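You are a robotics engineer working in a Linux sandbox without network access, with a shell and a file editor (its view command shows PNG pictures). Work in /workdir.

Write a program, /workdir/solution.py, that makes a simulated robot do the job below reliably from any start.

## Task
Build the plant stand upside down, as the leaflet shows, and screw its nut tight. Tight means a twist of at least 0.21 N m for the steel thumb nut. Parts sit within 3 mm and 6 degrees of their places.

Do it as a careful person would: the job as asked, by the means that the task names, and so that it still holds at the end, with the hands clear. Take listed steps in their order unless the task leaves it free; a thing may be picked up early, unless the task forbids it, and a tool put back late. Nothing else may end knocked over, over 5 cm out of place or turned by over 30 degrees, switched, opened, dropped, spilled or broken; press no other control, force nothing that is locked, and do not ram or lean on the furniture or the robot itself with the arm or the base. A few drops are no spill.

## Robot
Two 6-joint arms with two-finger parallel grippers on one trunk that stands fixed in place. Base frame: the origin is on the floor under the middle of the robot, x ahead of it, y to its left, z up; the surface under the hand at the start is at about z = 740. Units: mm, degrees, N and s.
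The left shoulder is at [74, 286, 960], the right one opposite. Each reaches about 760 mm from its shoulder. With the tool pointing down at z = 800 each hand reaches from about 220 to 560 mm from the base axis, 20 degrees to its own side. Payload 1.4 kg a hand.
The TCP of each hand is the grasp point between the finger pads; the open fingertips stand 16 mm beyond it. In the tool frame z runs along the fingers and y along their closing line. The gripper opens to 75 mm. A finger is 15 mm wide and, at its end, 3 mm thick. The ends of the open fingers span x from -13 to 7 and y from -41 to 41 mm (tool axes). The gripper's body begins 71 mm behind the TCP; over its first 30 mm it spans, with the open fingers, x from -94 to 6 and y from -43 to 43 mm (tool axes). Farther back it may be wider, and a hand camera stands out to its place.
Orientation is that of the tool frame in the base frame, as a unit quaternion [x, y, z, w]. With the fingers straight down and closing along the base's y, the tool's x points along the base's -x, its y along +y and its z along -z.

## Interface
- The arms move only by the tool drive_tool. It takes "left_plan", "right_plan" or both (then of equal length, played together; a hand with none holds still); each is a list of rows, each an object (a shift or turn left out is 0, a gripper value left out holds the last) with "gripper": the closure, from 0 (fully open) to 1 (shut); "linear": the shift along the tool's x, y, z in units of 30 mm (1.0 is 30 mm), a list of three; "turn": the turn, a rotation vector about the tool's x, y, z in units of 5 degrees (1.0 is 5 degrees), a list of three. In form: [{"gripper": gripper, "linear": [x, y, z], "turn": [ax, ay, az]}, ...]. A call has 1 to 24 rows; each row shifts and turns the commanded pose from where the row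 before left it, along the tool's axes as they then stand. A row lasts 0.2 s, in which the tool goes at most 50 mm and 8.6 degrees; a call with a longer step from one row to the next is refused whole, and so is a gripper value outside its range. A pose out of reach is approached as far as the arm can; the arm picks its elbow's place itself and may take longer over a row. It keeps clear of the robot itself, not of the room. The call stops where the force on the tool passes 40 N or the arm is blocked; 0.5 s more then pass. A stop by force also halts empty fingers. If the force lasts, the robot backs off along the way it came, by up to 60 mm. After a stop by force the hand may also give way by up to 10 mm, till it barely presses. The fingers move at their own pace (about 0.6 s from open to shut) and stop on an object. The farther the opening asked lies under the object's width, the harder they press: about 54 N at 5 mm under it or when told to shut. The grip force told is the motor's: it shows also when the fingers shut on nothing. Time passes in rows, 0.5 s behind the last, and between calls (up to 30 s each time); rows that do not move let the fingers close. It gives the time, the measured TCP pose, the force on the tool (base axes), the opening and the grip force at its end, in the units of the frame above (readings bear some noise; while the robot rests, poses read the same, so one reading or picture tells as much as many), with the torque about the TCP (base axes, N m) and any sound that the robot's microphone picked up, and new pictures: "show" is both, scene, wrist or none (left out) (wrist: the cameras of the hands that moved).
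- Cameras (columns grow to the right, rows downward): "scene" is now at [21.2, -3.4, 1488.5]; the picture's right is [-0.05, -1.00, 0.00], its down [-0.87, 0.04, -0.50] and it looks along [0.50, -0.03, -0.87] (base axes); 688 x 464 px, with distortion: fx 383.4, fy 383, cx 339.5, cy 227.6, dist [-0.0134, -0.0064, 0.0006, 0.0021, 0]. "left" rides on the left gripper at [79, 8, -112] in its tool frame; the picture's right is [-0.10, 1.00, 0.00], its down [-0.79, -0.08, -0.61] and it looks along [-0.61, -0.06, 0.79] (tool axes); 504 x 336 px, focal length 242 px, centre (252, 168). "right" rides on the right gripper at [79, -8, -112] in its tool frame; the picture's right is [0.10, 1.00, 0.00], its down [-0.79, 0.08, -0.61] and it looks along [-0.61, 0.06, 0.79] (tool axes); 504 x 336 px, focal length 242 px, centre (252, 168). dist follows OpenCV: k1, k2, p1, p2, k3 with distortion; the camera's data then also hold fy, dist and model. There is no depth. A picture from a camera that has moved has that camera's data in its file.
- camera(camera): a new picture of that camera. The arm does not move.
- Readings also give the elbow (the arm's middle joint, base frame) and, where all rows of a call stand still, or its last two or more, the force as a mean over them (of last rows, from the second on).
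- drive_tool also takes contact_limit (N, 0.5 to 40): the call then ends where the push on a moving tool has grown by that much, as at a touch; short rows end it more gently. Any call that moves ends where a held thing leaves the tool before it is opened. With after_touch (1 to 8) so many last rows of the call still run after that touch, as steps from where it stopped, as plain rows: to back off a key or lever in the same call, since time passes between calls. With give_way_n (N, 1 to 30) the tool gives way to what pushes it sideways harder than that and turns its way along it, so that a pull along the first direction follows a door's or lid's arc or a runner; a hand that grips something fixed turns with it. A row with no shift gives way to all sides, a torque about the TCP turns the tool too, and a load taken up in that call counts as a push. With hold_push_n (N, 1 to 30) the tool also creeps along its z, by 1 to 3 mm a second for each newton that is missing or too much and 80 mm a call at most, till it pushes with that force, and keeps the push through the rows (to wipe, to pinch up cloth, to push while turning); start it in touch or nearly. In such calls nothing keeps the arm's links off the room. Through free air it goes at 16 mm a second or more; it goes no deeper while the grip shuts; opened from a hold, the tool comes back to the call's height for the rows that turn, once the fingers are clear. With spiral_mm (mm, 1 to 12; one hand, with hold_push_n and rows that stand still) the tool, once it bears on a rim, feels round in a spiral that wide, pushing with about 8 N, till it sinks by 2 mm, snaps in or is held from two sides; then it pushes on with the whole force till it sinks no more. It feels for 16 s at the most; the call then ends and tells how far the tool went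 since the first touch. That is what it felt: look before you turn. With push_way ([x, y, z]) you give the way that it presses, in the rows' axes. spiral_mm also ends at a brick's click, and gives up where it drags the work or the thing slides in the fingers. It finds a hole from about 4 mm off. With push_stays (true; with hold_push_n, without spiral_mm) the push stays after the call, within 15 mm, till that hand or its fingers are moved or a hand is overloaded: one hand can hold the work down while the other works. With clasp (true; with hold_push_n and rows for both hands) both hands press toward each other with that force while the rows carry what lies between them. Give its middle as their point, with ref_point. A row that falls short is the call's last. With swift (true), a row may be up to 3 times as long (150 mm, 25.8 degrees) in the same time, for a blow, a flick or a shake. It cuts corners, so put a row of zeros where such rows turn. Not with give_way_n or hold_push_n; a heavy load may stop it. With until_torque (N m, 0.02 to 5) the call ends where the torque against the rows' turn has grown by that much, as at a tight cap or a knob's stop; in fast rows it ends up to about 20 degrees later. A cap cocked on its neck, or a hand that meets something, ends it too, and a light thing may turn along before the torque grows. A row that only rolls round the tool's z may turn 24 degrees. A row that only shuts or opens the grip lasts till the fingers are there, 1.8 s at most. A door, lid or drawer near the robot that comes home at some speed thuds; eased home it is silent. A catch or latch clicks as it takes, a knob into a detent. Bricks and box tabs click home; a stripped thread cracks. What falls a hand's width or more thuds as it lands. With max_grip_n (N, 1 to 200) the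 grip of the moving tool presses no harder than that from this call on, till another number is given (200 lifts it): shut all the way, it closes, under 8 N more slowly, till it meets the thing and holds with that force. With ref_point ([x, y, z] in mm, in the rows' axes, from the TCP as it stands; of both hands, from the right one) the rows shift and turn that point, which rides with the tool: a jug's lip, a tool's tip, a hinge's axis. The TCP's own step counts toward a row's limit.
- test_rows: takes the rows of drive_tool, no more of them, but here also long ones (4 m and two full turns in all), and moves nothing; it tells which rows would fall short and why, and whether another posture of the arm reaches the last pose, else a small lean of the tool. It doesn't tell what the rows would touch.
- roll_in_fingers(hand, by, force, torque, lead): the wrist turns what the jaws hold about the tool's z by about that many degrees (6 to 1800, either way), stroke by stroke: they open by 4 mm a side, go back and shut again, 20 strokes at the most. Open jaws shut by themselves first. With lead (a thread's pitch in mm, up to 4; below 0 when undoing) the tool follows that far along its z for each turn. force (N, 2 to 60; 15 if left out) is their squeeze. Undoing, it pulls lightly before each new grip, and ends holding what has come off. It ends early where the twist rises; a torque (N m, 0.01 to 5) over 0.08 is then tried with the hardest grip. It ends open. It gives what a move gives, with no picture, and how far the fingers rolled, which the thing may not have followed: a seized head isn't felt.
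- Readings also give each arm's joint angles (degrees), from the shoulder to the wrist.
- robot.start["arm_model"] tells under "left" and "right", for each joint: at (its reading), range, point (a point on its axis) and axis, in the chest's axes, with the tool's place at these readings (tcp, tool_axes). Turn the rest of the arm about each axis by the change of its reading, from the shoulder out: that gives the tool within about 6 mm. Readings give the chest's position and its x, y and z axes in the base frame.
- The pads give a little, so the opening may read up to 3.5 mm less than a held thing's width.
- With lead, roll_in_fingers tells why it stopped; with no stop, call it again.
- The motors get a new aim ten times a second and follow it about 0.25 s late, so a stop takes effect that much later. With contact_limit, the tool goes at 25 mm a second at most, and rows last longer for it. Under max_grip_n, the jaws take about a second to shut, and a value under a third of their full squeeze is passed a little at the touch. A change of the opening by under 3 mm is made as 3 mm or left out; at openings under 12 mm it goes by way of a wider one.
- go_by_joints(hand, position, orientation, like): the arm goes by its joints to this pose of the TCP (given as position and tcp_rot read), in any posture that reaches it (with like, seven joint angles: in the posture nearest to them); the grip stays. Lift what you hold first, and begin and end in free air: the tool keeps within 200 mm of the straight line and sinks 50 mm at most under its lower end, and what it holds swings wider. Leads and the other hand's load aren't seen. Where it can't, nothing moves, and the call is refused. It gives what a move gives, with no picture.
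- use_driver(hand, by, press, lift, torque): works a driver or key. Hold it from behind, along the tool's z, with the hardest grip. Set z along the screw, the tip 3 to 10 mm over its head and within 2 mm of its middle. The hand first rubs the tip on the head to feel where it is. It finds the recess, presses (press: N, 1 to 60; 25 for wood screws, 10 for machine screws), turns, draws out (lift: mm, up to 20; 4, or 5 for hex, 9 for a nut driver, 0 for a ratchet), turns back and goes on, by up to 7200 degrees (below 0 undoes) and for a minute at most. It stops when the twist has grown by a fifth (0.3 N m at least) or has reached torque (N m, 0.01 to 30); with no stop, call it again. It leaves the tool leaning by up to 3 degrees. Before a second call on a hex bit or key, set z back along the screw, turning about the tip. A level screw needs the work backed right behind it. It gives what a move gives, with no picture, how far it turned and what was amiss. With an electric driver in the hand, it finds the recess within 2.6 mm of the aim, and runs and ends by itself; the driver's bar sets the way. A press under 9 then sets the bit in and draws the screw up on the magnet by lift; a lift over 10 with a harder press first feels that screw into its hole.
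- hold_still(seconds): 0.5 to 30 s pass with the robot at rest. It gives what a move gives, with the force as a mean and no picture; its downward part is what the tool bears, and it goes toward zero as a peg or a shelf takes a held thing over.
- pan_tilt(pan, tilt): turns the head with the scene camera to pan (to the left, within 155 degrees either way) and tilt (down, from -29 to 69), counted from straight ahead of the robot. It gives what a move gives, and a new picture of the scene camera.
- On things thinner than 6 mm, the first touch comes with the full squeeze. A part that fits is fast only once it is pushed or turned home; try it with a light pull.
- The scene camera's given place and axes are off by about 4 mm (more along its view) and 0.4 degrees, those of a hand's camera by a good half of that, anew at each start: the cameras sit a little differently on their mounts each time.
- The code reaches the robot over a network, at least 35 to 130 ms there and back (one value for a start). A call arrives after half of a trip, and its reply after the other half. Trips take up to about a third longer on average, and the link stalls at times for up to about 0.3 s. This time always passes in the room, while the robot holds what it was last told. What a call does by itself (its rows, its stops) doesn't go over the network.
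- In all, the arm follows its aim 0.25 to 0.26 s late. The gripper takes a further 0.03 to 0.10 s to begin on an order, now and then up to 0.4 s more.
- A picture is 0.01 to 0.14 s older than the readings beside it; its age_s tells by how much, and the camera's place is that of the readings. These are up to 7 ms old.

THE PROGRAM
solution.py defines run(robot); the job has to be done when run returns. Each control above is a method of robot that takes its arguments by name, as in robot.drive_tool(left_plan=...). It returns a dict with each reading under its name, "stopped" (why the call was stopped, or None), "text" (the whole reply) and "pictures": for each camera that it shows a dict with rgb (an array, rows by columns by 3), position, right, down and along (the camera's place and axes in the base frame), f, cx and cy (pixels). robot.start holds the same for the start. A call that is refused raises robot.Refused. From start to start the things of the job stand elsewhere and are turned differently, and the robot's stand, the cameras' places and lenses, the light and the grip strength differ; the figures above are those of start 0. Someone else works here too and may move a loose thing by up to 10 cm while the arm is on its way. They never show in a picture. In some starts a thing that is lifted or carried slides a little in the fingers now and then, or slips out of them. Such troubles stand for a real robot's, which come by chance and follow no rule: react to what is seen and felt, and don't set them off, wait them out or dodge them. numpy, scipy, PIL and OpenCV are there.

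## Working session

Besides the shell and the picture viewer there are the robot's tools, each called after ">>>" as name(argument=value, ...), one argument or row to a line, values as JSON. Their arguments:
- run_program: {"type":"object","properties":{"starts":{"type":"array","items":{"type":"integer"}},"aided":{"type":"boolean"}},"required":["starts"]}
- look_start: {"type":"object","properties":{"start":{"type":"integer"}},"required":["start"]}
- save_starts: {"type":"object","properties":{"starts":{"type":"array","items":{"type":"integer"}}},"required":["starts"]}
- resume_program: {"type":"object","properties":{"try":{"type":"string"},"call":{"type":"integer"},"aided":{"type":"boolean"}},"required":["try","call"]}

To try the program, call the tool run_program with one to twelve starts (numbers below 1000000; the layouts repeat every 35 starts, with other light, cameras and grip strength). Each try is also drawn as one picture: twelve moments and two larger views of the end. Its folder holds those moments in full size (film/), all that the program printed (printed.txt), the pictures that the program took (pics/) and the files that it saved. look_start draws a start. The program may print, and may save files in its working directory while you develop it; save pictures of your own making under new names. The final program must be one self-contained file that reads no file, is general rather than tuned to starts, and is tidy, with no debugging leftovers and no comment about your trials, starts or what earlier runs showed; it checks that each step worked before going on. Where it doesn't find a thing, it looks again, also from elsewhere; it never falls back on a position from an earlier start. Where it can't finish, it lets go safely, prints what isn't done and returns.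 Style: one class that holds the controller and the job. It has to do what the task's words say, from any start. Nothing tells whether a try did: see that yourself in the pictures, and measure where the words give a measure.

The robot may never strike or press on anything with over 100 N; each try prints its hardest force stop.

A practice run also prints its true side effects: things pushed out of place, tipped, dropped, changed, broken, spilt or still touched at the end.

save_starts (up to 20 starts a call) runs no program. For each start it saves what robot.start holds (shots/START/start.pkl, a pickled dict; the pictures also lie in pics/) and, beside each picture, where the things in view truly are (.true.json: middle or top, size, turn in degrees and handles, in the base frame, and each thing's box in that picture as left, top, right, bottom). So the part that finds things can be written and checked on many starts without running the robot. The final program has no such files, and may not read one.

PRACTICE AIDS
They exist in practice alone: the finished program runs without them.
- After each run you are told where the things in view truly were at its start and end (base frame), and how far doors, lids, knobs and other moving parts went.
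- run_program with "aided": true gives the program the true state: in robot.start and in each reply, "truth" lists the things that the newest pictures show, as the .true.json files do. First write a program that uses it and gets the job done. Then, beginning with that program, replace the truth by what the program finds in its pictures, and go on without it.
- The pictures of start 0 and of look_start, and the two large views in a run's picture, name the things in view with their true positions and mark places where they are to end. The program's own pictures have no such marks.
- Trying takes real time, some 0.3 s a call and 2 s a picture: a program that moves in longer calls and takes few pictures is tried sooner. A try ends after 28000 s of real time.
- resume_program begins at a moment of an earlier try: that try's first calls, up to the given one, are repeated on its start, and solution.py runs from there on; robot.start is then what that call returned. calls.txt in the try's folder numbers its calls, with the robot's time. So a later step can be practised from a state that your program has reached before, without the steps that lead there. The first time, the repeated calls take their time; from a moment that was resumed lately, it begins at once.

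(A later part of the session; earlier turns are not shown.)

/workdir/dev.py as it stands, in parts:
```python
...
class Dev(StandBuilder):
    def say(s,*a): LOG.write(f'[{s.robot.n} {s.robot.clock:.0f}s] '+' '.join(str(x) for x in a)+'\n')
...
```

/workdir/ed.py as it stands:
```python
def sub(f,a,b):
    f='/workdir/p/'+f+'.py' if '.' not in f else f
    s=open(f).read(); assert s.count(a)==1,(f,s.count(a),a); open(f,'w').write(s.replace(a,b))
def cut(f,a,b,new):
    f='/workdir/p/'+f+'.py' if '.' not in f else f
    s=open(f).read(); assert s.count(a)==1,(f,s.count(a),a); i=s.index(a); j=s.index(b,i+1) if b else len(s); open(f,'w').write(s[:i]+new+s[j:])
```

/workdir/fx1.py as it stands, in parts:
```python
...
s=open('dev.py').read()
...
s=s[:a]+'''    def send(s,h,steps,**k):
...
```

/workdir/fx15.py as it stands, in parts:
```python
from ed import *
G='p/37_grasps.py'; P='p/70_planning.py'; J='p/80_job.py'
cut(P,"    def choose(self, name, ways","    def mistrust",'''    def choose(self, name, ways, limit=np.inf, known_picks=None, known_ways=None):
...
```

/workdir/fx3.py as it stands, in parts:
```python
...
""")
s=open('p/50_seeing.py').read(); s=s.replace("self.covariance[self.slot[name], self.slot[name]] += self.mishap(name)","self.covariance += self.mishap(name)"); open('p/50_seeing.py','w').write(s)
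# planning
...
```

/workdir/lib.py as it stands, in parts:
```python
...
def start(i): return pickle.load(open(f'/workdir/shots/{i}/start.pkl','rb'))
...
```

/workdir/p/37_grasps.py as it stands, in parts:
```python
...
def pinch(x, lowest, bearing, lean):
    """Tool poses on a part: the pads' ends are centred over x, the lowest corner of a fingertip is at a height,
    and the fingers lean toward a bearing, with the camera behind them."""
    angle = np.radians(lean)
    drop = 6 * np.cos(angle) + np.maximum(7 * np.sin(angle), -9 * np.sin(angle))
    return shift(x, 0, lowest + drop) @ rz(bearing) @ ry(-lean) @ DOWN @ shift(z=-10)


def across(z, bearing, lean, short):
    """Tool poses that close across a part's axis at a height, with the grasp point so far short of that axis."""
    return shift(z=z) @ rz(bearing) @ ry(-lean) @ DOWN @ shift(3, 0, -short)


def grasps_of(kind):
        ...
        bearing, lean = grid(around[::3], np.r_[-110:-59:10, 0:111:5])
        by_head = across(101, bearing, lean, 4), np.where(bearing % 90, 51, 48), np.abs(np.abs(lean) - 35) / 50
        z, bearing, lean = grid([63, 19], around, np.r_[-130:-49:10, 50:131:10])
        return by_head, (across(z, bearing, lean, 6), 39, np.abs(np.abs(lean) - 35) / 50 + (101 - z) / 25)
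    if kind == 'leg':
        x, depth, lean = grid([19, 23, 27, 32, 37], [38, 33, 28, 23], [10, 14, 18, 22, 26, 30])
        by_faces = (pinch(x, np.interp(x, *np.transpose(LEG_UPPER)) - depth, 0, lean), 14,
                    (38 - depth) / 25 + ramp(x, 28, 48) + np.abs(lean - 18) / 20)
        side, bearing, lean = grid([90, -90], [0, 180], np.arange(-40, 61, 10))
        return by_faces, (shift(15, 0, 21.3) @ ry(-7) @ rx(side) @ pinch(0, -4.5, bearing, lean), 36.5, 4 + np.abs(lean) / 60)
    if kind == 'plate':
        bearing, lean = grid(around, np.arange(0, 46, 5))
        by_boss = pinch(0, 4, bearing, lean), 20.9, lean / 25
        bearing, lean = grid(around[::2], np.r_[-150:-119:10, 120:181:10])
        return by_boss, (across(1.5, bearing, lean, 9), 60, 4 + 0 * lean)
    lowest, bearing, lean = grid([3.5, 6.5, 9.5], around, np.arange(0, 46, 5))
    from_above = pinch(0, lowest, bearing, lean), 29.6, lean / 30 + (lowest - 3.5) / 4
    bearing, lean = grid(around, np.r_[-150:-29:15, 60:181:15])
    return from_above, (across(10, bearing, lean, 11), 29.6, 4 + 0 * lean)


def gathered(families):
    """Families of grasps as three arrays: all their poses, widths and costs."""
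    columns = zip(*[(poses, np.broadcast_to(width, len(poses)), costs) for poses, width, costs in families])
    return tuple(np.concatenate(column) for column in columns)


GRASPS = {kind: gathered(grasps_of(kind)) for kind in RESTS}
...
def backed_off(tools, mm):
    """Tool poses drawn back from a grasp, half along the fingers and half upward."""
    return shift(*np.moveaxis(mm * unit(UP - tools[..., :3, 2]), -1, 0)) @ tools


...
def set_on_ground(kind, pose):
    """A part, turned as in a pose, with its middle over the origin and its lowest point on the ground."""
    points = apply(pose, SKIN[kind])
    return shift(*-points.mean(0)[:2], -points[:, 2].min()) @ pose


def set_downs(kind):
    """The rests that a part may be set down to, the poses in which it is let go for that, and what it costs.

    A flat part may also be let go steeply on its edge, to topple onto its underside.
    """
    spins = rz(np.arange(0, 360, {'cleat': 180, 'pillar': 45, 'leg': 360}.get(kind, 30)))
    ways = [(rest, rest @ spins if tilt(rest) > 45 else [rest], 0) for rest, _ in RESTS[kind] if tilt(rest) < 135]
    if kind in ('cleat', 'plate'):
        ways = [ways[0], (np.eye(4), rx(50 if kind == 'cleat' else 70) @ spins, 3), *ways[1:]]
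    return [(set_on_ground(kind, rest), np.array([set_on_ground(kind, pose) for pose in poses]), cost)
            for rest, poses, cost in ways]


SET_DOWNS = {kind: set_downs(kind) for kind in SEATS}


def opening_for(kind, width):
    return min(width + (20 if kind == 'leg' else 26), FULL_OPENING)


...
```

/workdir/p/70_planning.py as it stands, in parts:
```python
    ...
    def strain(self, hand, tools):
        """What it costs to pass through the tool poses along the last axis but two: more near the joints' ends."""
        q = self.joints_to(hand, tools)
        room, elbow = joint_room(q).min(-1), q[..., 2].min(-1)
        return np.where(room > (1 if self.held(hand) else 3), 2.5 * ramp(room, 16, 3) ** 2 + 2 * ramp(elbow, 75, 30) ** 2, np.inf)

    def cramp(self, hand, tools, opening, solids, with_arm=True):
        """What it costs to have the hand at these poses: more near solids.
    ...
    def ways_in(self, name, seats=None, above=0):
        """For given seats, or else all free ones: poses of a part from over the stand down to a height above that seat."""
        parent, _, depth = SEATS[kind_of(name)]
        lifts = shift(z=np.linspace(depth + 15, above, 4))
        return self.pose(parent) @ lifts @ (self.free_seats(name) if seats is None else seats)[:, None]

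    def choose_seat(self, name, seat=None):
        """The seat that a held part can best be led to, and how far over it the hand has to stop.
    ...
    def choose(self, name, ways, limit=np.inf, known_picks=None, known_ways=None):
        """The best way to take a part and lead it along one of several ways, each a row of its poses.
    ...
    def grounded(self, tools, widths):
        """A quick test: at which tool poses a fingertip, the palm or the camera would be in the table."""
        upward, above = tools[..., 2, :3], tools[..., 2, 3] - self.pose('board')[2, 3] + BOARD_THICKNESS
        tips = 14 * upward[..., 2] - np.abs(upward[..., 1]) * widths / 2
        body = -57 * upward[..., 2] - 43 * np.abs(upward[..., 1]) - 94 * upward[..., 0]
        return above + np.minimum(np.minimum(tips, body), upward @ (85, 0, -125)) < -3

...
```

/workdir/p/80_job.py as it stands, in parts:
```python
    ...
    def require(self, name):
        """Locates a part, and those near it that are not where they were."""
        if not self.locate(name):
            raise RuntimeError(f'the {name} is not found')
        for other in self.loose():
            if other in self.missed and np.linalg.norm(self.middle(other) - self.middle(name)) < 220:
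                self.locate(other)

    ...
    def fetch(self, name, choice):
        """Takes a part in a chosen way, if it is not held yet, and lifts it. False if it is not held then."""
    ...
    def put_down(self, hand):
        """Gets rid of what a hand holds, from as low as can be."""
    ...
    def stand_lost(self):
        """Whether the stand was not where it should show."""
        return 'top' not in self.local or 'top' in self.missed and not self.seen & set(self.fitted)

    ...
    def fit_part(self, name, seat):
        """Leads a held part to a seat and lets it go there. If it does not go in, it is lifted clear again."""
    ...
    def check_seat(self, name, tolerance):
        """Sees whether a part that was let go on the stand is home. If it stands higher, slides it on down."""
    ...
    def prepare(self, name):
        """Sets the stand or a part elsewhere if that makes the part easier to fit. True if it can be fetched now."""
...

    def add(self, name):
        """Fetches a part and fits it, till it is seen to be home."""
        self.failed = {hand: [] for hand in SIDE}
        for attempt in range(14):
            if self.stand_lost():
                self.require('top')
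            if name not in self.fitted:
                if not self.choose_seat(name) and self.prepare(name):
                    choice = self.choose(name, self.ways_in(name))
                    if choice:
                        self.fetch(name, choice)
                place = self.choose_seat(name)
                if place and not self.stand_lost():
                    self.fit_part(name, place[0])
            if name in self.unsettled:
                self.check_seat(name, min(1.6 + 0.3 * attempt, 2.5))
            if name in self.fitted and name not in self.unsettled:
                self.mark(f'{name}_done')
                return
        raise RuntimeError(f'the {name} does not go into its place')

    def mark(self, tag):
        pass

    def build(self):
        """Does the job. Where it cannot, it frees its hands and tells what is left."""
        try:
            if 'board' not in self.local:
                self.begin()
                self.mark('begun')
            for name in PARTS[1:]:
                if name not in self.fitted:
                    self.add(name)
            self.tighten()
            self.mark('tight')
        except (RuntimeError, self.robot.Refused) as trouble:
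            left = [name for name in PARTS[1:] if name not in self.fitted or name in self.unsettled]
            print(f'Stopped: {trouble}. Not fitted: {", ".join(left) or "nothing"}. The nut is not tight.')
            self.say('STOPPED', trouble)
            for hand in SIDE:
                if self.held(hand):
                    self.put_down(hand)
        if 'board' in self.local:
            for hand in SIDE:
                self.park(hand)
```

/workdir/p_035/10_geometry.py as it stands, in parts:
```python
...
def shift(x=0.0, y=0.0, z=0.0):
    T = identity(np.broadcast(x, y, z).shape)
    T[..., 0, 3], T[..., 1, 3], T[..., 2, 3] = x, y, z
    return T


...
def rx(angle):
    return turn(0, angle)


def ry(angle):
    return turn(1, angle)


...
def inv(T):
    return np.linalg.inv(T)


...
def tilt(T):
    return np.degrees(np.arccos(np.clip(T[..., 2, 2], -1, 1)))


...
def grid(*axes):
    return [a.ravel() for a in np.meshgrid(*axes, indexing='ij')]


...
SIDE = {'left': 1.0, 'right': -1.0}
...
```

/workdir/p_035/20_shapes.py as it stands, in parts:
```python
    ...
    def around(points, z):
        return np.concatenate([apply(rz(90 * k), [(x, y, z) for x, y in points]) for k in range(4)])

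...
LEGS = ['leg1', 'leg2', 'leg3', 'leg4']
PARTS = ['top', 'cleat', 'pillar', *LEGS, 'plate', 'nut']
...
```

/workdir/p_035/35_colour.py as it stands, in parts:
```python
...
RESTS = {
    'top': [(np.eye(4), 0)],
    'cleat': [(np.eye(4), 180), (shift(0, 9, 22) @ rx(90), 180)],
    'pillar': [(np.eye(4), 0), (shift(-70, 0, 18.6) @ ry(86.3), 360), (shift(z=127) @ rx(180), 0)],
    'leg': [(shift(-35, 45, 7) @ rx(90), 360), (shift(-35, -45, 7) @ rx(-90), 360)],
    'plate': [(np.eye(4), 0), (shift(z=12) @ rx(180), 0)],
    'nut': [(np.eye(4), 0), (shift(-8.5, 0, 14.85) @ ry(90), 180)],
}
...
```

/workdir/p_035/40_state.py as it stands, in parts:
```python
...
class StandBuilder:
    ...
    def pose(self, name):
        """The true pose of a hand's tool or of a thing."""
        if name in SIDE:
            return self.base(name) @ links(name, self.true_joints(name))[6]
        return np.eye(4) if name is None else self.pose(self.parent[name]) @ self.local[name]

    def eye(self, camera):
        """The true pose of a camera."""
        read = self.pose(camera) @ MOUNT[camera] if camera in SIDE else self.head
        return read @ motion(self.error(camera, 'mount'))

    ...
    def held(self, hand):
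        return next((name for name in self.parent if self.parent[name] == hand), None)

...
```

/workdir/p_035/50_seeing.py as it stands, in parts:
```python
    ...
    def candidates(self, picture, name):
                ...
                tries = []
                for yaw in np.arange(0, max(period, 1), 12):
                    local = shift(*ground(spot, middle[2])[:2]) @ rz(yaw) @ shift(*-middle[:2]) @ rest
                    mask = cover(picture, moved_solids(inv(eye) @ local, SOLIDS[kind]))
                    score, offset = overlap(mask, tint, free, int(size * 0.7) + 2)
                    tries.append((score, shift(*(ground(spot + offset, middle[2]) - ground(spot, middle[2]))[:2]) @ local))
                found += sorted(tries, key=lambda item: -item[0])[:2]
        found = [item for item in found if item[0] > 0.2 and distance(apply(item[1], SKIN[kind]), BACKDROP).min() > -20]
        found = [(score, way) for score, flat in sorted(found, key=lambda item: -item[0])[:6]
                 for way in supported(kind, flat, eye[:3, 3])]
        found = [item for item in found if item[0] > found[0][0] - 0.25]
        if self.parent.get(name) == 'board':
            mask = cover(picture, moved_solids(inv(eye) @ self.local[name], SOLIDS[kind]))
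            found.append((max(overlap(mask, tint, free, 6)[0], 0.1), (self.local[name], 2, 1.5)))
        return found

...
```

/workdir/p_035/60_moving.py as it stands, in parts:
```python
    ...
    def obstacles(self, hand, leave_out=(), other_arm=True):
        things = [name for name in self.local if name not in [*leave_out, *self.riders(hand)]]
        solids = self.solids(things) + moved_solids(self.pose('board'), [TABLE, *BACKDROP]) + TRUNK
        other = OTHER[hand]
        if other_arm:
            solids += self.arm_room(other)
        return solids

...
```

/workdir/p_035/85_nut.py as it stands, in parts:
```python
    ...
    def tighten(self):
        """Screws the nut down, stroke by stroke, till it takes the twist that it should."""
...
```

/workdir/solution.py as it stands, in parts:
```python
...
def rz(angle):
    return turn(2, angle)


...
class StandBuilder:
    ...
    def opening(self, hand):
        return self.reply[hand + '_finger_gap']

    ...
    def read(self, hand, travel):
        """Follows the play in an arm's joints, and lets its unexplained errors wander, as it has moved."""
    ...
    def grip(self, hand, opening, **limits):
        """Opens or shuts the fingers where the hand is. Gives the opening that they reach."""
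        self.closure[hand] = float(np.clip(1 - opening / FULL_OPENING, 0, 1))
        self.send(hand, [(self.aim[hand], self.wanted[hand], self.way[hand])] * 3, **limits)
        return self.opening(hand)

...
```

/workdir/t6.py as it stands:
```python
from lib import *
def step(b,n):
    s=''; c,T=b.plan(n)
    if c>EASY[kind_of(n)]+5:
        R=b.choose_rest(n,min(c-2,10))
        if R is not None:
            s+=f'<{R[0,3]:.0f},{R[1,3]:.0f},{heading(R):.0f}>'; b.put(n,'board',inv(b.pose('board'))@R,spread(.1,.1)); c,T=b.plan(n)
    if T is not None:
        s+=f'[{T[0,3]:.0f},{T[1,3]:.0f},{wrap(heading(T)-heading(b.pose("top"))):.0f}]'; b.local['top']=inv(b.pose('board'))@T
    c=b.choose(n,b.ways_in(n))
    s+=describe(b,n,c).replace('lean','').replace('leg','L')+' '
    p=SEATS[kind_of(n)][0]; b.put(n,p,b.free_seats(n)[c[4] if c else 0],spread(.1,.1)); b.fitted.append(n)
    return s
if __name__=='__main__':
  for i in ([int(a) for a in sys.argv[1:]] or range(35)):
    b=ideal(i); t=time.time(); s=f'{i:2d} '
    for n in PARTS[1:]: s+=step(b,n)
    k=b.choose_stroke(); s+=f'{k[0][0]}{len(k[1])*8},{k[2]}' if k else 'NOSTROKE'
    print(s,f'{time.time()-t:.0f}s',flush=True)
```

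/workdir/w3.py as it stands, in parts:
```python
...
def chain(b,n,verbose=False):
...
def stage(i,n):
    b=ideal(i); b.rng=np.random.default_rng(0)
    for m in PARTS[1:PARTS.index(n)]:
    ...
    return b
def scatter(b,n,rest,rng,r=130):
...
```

```bash
cd /workdir; export OMP_NUM_THREADS=1 OPENBLAS_NUM_THREADS=1; (timeout 550 python w3.py pillar 1 30 > w3a.txt 2>&1 &) ; timeout 550 python w3.py leg 0 30 > w3b.txt 2>&1; sleep 5; cat w3a.txt w3b.txt
```

```text
0 16 pillar [ 24. 225.] [431.   1.] OK   0.6 0s
1 29 pillar [-11. 477.] [425.  71.] OK   1.1 0s
2 4 pillar [-134.  248.] [385.  80.] OK   0.2 0s
3 17 pillar [227. 375.] [485.  38.] FAIL  inf 2s
4 12 pillar [ 96. 173.] [485.  30.] OK   3.4 1s
5 1 pillar [ 97. 472.] [ 487. -133.] OK   3.0 1s
6 30 pillar [-32. 323.] [386. -96.] OK   2.6 1s
7 7 pillar [-111.  456.] [489. -16.] OK   0.5 0s
8 20 pillar [ 26. 335.] [389. -37.] OK   0.5 0s
9 8 pillar [-124.  352.] [435. -20.] OK   2.5M 1s
10 21 pillar [ -1. 512.] [403. -47.] OK   0.7 0s
11 8 pillar [-106.  351.] [435. -20.] OK   0.2 0s
12 24 pillar [-77. 366.] [385.  30.] OK   0.4 0s
13 24 pillar [-100.  331.] [385.  30.] OK   0.9M 1s
14 5 pillar [222. 418.] [485.  80.] FAIL  inf 1s
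15 2 pillar [-126.  348.] [478.  29.] OK   0.7 0s
16 9 pillar [-126.  299.] [490.  42.] OK   2.7 1s
17 13 pillar [-56. 284.] [488. -14.] OK   1.3M 1s
18 13 pillar [-24. 246.] [488. -14.] OK   1.3 0s
19 18 pillar [-83. 476.] [438.  44.] OK   0.9 0s
20 17 pillar [213. 395.] [485.  38.] FAIL  inf 2s
21 13 pillar [-83. 257.] [488. -14.] OK   1.3M 1s
22 5 pillar [ -0. 490.] [485.  80.] OK   0.8 0s
23 33 pillar [-153.  434.] [485.  30.] OK   0.7 0s
24 22 pillar [ -1. 365.] [485.  30.] OK   1.5M 1s
25 28 pillar [-102.  187.] [436. -43.] OK   0.4 0s
26 31 pillar [ 35. 204.] [435. -20.] OK   0.9M 1s
27 11 pillar [-111.  476.] [438. -75.] OK   0.6 0s
28 34 pillar [ 11. 356.] [485.  30.] OK   1.5M 1s
29 16 pillar [118. 352.] [431.   1.] OK   0.7 0s
pillar 1 27 of 30
0 16 leg3 [-102. -216.] [431.   1.] OK   5.8M 1s
1 28 leg2 [ 130. -346.] [436. -43.] OK   5.2M 1s
2 30 leg2 [  87. -317.] [386. -96.] FAIL  inf 1s
3 2 leg3 [ 102. -323.] [478.  29.] OK   6.5M 1s
4 6 leg4 [  89. -286.] [388.  41.] OK   5.5M 1s
5 4 leg2 [ 109. -167.] [385.  80.] OK   4.1 0s
6 15 leg3 [ 130. -233.] [387.  59.] OK   5.5M 1s
7 19 leg1 [  95. -223.] [486.  22.] FAIL  inf 1s
8 18 leg4 [  22. -464.] [438.  44.] OK   6.8M 5s
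9 20 leg4 [ 126. -464.] [389. -37.] FAIL  inf 1s
10 34 leg2 [ 112. -198.] [485.  30.] FAIL  inf 0s
11 22 leg2 [  89. -349.] [485.  30.] FAIL  inf 1s
12 13 leg4 [  97. -311.] [488. -14.] OK  <r94:351,157,t90> 6.0M 9s
13 6 leg3 [  98. -237.] [388.  41.] OK   5.5M 1s
14 13 leg4 [ -84. -275.] [488. -14.] OK   7.1M 6s
15 2 leg3 [ 118. -303.] [478.  29.] OK   7.7M 8s
16 31 leg4 [ 101. -263.] [435. -20.] OK  <r93:308,151,t90> 5.3M 8s
17 1 leg3 [ -73. -156.] [ 487. -133.] OK   5.5M 1s
18 12 leg2 [ -76. -146.] [485.  30.] OK   5.3 0s
19 28 leg1 [  94. -228.] [436. -43.] FAIL  inf 1s
20 9 leg3 [ 131. -239.] [490.  42.] OK  <r94:419,117,t90> 4.4 6s
21 15 leg1 [ 146. -249.] [387.  59.] FAIL  inf 1s
22 13 leg2 [ -99. -332.] [488. -14.] OK   7.7M 6s
23 27 leg4 [ 117. -455.] [391. -26.] OK   6.9M 7s
24 17 leg2 [  77. -211.] [485.  38.] FAIL  inf 1s
25 34 leg4 [ 142. -270.] [485.  30.] FAIL  inf 1s
26 25 leg3 [ 127. -177.] [487.   6.] OK  <r93:422,130,t90> 4.5 6s
27 10 leg2 [ 123. -247.] [487.   1.] FAIL  inf 1s
28 9 leg1 [  94. -295.] [490.  42.] FAIL  inf 1s
29 21 leg2 [  85. -263.] [403. -47.] FAIL  inf 1s
leg 0 18 of 30
```

```bash
cd /workdir; export OMP_NUM_THREADS=1 OPENBLAS_NUM_THREADS=1; cat > fx16.py <<'E'
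from ed import *
G='p/37_grasps.py'; P='p/70_planning.py'; J='p/80_job.py'
cut(G,"        side, bearing, lean = grid([90, -90]","    if kind == 'plate':",'''        side, bearing, lean = grid([90, -90], [0, 180], np.arange(-40, 61, 10))
        return by_faces, *[(shift(x, 0, z) @ ry(-slope) @ rx(side) @ pinch(0, -4.5, bearing, lean), width, cost + np.abs(lean) / 60)
                           for x, z, slope, width, cost in ((15, 21.3, 7, 36.5, 4), (44.5, 46, 59, 22.5, 4), (55, 66.4, 63, 19.6, 5))]
''')
cut(J,"    def add(self, name):","    def mark(self",'''    def is_home(self, name):
        return name in self.fitted and name not in self.unsettled

    def add(self, name):
        """Fetches a part and fits it, till it is seen to be home."""
        self.failed = {hand: [] for hand in SIDE}
        in_vain = 0
        for attempt in range(14):
            if self.stand_lost():
                self.require('top')
            if name not in self.fitted:
                if not self.choose_seat(name) and self.prepare(name):
                    choice = self.choose(name, self.ways_in(name))
                    if choice:
                        self.fetch(name, choice)
                    elif (in_vain := in_vain + 1) > 2:
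                        raise RuntimeError(f'the {name} cannot be grasped where it lies')
                place = self.choose_seat(name)
                if place and not self.stand_lost():
                    self.fit_part(name, place[0])
            if name in self.unsettled:
                self.check_seat(name, min(1.6 + 0.3 * attempt, 2.5))
            if self.is_home(name):
                self.mark(f'{name}_done')
                return
        raise RuntimeError(f'the {name} does not go into its place')

    def add_all(self, names):
        """Fits the parts of one step of the leaflet. A part that fails is tried once more after the others."""
        for name in names:
            if not self.is_home(name):
                try:
                    self.add(name)
                except RuntimeError as trouble:
                    self.say('PUT OFF', trouble)
                    self.empty_hands()
        for name in names:
            if not self.is_home(name):
                self.add(name)

    def empty_hands(self):
        for hand in SIDE:
            if self.held(hand):
                self.put_down(hand)

''')
cut(J,"            for name in PARTS[1:]:\n                if name not in self.fitted:","            self.tighten()",'''            for names in (['cleat'], ['pillar'], LEGS, ['plate'], ['nut']):
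                self.add_all(names)
''')
sub(J,"if name not in self.fitted or name in self.unsettled]","if not self.is_home(name)]")
sub(J,'''            self.say('STOPPED', trouble)
            for hand in SIDE:
                if self.held(hand):
                    self.put_down(hand)
''','''            self.say('STOPPED', trouble)
            self.empty_hands()
''')
E
python fx16.py; timeout 550 python w3.py leg 0 30 > w3b.txt 2>&1 & 
cd /workdir; for a in "cleat 1 8" "plate 1 8" "nut 1 8" "nut 2 8"; do timeout 250 python w3.py $a; done; wait; cat w3b.txt; cat final.py
```

```text
0 16 cleat [-39. 206.] [431.   1.] OK  <l90:349,256,t50> 2.1 34s
1 8 cleat [-124.  158.] [435. -20.] OK  <l90:349,204,t50> 1.9M 41s
2 22 cleat [-234.  122.] [485.  30.] OK  <l90:398,210,t50> 2.7 27s
3 28 cleat [ -8. 158.] [436. -43.] OK  <l90:340,141,t50> 1.5 29s
4 34 cleat [-32. 130.] [485.  30.] OK  <l90:428,250,t50> 2.4M 40s
5 0 cleat [-25. 104.] [435. -70.] OK  <l90:351,64,t50> 2.0 48s
6 9 cleat [-231.  211.] [490.  42.] OK  <l90:392,174,t50> 2.6 28s
0 16 plate [ 64. -96.] [431.   1.] FAIL  inf 4s
1 14 plate [  88. -131.] [ 429. -106.] FAIL  inf 3s
2 18 plate [103. 207.] [438.  44.] FAIL  inf 3s
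3 15 plate [-26. 145.] [387.  59.] FAIL  inf 5s
4 9 plate [ 31. 169.] [490.  42.] FAIL  inf 3s
5 12 plate [147. 166.] [485.  30.] FAIL  inf 1s
6 5 plate [ 29. 162.] [485.  80.] FAIL  inf 3s
7 14 plate [  98. -131.] [ 429. -106.] FAIL  inf 3s
plate 1 0 of 8
0 16 nut [-127.  357.] [431.   1.] OK   4.4 1s
1 14 nut [-114.  265.] [ 429. -106.] OK   5.4 5s
2 18 nut [-218.  288.] [438.  44.] OK  <l90:392,344,t90> 2.9 40s
3 17 nut [-31. 313.] [485.  38.] OK   6.0M 7s
4 4 nut [131. 474.] [385.  80.] OK   4.6 1s
5 32 nut [-105.  503.] [ 245. -372.] OK   6.3M 30s
6 10 nut [ 18. 423.] [487.   1.] OK  <l90:419,315,t90> 2.2 22s
7 27 nut [-247.  326.] [391. -26.] FAIL  inf 6s
nut 1 7 of 8
0 16 nut [-127.  357.] [431.   1.] FAIL  inf 7s
1 14 nut [-114.  265.] [ 429. -106.] FAIL  inf 9s
2 18 nut [-218.  288.] [438.  44.] FAIL  inf 4s
3 17 nut [-31. 313.] [485.  38.] FAIL  inf 6s
4 4 nut [131. 474.] [385.  80.] FAIL  inf 3s
5 32 nut [-105.  503.] [ 245. -372.] FAIL  inf 4s
6 10 nut [ 18. 423.] [487.   1.] FAIL  inf 5s
7 27 nut [-247.  326.] [391. -26.] FAIL  inf 3s
nut 2 0 of 8
0 16 leg3 [-102. -216.] [431.   1.] OK   4.7M 1s
1 28 leg2 [ 130. -346.] [436. -43.] OK   5.2M 1s
2 30 leg2 [  87. -317.] [386. -96.] FAIL  inf 1s
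3 2 leg3 [ 102. -323.] [478.  29.] OK   6.5M 1s
4 6 leg4 [  89. -286.] [388.  41.] OK   4.9M 1s
5 4 leg2 [ 109. -167.] [385.  80.] OK   4.1 0s
6 15 leg3 [ 130. -233.] [387.  59.] OK   4.0 0s
7 19 leg1 [  95. -223.] [486.  22.] FAIL  inf 1s
8 18 leg4 [  22. -464.] [438.  44.] OK   6.1M 1s
9 20 leg4 [ 126. -464.] [389. -37.] OK   5.2M 1s
10 34 leg2 [ 112. -198.] [485.  30.] OK  <r72:406,213,t90> 4.2 3s
11 22 leg2 [  89. -349.] [485.  30.] FAIL  inf 1s
12 13 leg4 [  97. -311.] [488. -14.] OK   5.3 0s
13 6 leg3 [  98. -237.] [388.  41.] OK   5.5M 1s
14 13 leg4 [ -84. -275.] [488. -14.] OK   6.9M 13s
15 2 leg3 [ 118. -303.] [478.  29.] OK   7.7M 12s
16 31 leg4 [ 101. -263.] [435. -20.] OK   4.5 0s
17 1 leg3 [ -73. -156.] [ 487. -133.] OK   5.5M 1s
18 12 leg2 [ -76. -146.] [485.  30.] OK   5.3 0s
19 28 leg1 [  94. -228.] [436. -43.] FAIL  inf 1s
20 9 leg3 [ 131. -239.] [490.  42.] OK  <r94:389,114,t90> 4.2 6s
21 15 leg1 [ 146. -249.] [387.  59.] OK   8.0M 5s
22 13 leg2 [ -99. -332.] [488. -14.] OK   5.3M 1s
23 27 leg4 [ 117. -455.] [391. -26.] OK   5.0M 0s
24 17 leg2 [  77. -211.] [485.  38.] FAIL  inf 1s
25 34 leg4 [ 142. -270.] [485.  30.] OK  <r123:396,133,t90> 4.2 6s
26 25 leg3 [ 127. -177.] [487.   6.] OK  <r93:392,126,t90> 4.1 6s
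27 10 leg2 [ 123. -247.] [487.   1.] OK   7.1M 5s
28 9 leg1 [  94. -295.] [490.  42.] FAIL  inf 1s
29 21 leg2 [  85. -263.] [403. -47.] OK   4.5 0s
leg 0 24 of 30
"""Builds the clean solution.py from p/."""
import glob,re,ast
s=''.join(open(f).read() for f in sorted(glob.glob('/workdir/p/[1-9]*.py')))
s=re.sub(r"^ *self\.(mark|say)\(.*\)\n","",s,flags=re.M)
s=s.replace("    def mark(self, tag):\n        pass\n\n","")
a="""            if 'board' not in self.local:
                self.begin()
            for name in PARTS[1:]:
                if name not in self.fitted:
                    self.add(name)
"""
assert a in s
s=s.replace(a,"""            self.begin()
            for name in PARTS[1:]:
                self.add(name)
""")
ast.parse(s); open('/workdir/solution.py','w').write(s)
```

```bash
cd /workdir; export OMP_NUM_THREADS=1 OPENBLAS_NUM_THREADS=1; cat > fx17.py <<'E'
from ed import *
G='p/37_grasps.py'; P='p/70_planning.py'; J='p/80_job.py'
cut(G,"        bearing, lean = grid(around[::2], np.r_[-150","    lowest, bearing, lean = grid([3.5",'''        bearing, lean = grid(around[::2], np.r_[-55:-39:5, 40:61:5])
        return by_boss, (inv(RESTS[kind][1][0]) @ pinch(0, 2, bearing, lean), 60, 4 + 0 * lean)
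''')
cut(G,"    bearing, lean = grid(around, np.r_[-150","def gathered",'''    bearing, lean = grid(around, [-90, -75, -60, 60, 75, 90])
    on_its_side = across(10, bearing, lean, 8), 29.6, 4 + 0 * lean
    bearing, lean = grid(around[::2], [-45, 35, 45, 55])
    return from_above, on_its_side, (inv(RESTS[kind][2][0]) @ pinch(0, 2.5, bearing, lean), 29.6, 4 + 0 * lean)


''')
sub('p/35_colour.py',"'nut': [(np.eye(4), 0), (shift(-8.5, 0, 14.85) @ ry(90), 180)],","'nut': [(np.eye(4), 0), (shift(-8.5, 0, 14.85) @ ry(90), 360), (shift(z=17.1) @ rx(180), 0)],")
E
python fx17.py; cat > w4.py <<'E'
from w3 import *
for kind,ri in(('plate',1),('nut',2)):
    b=stage(16,kind); rng=np.random.default_rng(1); scatter(b,kind,RESTS[kind][ri][0],rng)
    g,w,c=GRASPS[kind]; T=b.pose(kind); at=T@g; print(kind,T[:3,3])
    picks=np.stack([backed_off(at,45),backed_off(at,20),at,shift(z=50)@at],1)
    for h in SIDE:
        st=b.strain(h,picks); st[b.grounded(at,w)]=np.inf
        print(h,sorted({(round(180-tilt(at[i])),int(np.sign(at[i][2,0]))) for i in np.flatnonzero(np.isfinite(st)) if b.cramp(h,picks[i,:3],opening_for(kind,w[i]),b.obstacles(h,[],False))<np.inf}))
    t=time.time(); print(chain(b,kind),time.time()-t)
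E
timeout 500 python w4.py
```

```text
plate [547.82  40.1  764.  ]
left [(40, -1), (45, -1), (50, -1)]
right [(40, -1), (45, -1), (50, -1)]
(False, ' inf') 3.0989816188812256
nut [364.69 496.08 757.1 ]
left [(35, -1), (45, -1)]
right []
(np.True_, '<l135:407,320,t90> 4.2') 4.337381362915039
```

```bash
cd /workdir; export OMP_NUM_THREADS=1 OPENBLAS_NUM_THREADS=1; cat > fx18.py <<'E'
from ed import *
G='p/37_grasps.py'; P='p/70_planning.py'; J='p/80_job.py'
cut(G,"def set_downs(kind):","SET_DOWNS =",'''def set_downs(kind):
    """The rests that a part may be set down to, the poses in which it is let go for that, and what it costs.

    The cleat and the plate cannot be turned over in one grasp: they are let go steeply, to topple the right way up.
    """
    spins = rz(np.arange(0, 360, {'cleat': 180, 'pillar': 45, 'leg': 360}.get(kind, 30)))
    rests = [set_on_ground(kind, rest) for rest, _ in RESTS[kind] if tilt(rest) < 135]
    ways = [(rest, [set_on_ground(kind, rest @ spin) for spin in spins] if tilt(rest) > 45 else [rest], 0) for rest in rests]
    if kind in ('cleat', 'plate'):
        lean, lift = (50, 0) if kind == 'cleat' else (62, 42)
        ways.insert(1, (rests[0], [shift(z=lift) @ set_on_ground(kind, rx(lean) @ spin) for spin in spins], 3))
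    return ways


''')
sub(G,"np.r_[-55:-39:5, 40:61:5])","[40, 45, 50])")
sub(G,"[-45, 35, 45, 55])","[35, 45, 50])")
sub('p/50_seeing.py',"key=lambda item: -item[0])[:6]","key=lambda item: -item[0])[:8]")
E
python fx18.py; timeout 500 python w4.py; cat mk.sh; cat > xdrop.py <<'E'

class Dropper(Dev):
    def hover(s,name,seat):
        if not hasattr(s,'drops'):
            r=np.random.default_rng(int(abs(s.robot.start['left_position'][0]*7919+s.robot.start['right_position'][1]*104729+s.robot.start['pictures']['scene']['rgb'].sum())))
            s.drops={n:int(r.integers(3,9)) for n in DROPS(r)}; s.say('DROPS',s.drops)
        s.dropping=(s.parent[name],s.drops.pop(name)) if name in s.drops else None
        try: return super().hover(name,seat)
        finally: s.dropping=None
    def send(s,h,steps,**k):
        d=getattr(s,'dropping',None)
        if d and d[0]==h and len(steps)>5:
            s.dropping=None; n=min(d[1],len(steps)-2); s.open_from=(n,(s.opening(h)+6)/75); name=s.held(h)
            super().send(h,steps[:n+3],**k); s.open_from=None; s.say('DROPPED',name,'row',n,s.pose(name)[:3,3]); s.grip(h,0); return False
        return super().send(h,steps,**k)
    def rows(s,h,aims):
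        p=super().rows(h,aims); o=getattr(s,'open_from',None)
        if o:
            for row in p[h+'_plan'][o[0]-1:]: row['gripper']=max(1-o[1],0)
        return p
Dev=Dropper
def DROPS(r): return [str(r.choice(LEGS))]+[str(x) for x in r.choice(['cleat','pillar','plate','nut'],2,replace=False)]
E
./mk.sh - - xdrop.py; python -c "import ast;ast.parse(open('/workdir/solution.py').read())"
```

```text
plate [547.82  40.1  764.  ]
left [(40, -1), (45, -1), (50, -1)]
right [(40, -1), (45, -1), (50, -1)]
(np.True_, '<l130:404,185,t62> 0.4') 2.5507123470306396
nut [364.69 496.08 757.1 ]
left [(35, -1), (45, -1), (50, -1)]
right []
(np.True_, '<l130:406,303,t90> 2.9') 13.30285096168518
#!/bin/bash
# mk.sh [resume.pkl|-] [stop tag|-] [extra file]: development build of solution.py
cd /workdir; r=${1:--}; t=${2:--}
(cat p/[1-8]*.py; echo; [ $r = - ] && echo "RESUME=None" || echo "RESUME='/workdir/$r'"; echo "STOP='$t'"; cat dev.py $3) > solution.py
python -m pyflakes solution.py 2>/dev/null; python -c "import ast;ast.parse(open('solution.py').read())"
[ $r = - ] || python -c "import pickle;print('call',pickle.load(open('$r','rb'))[0])"
```

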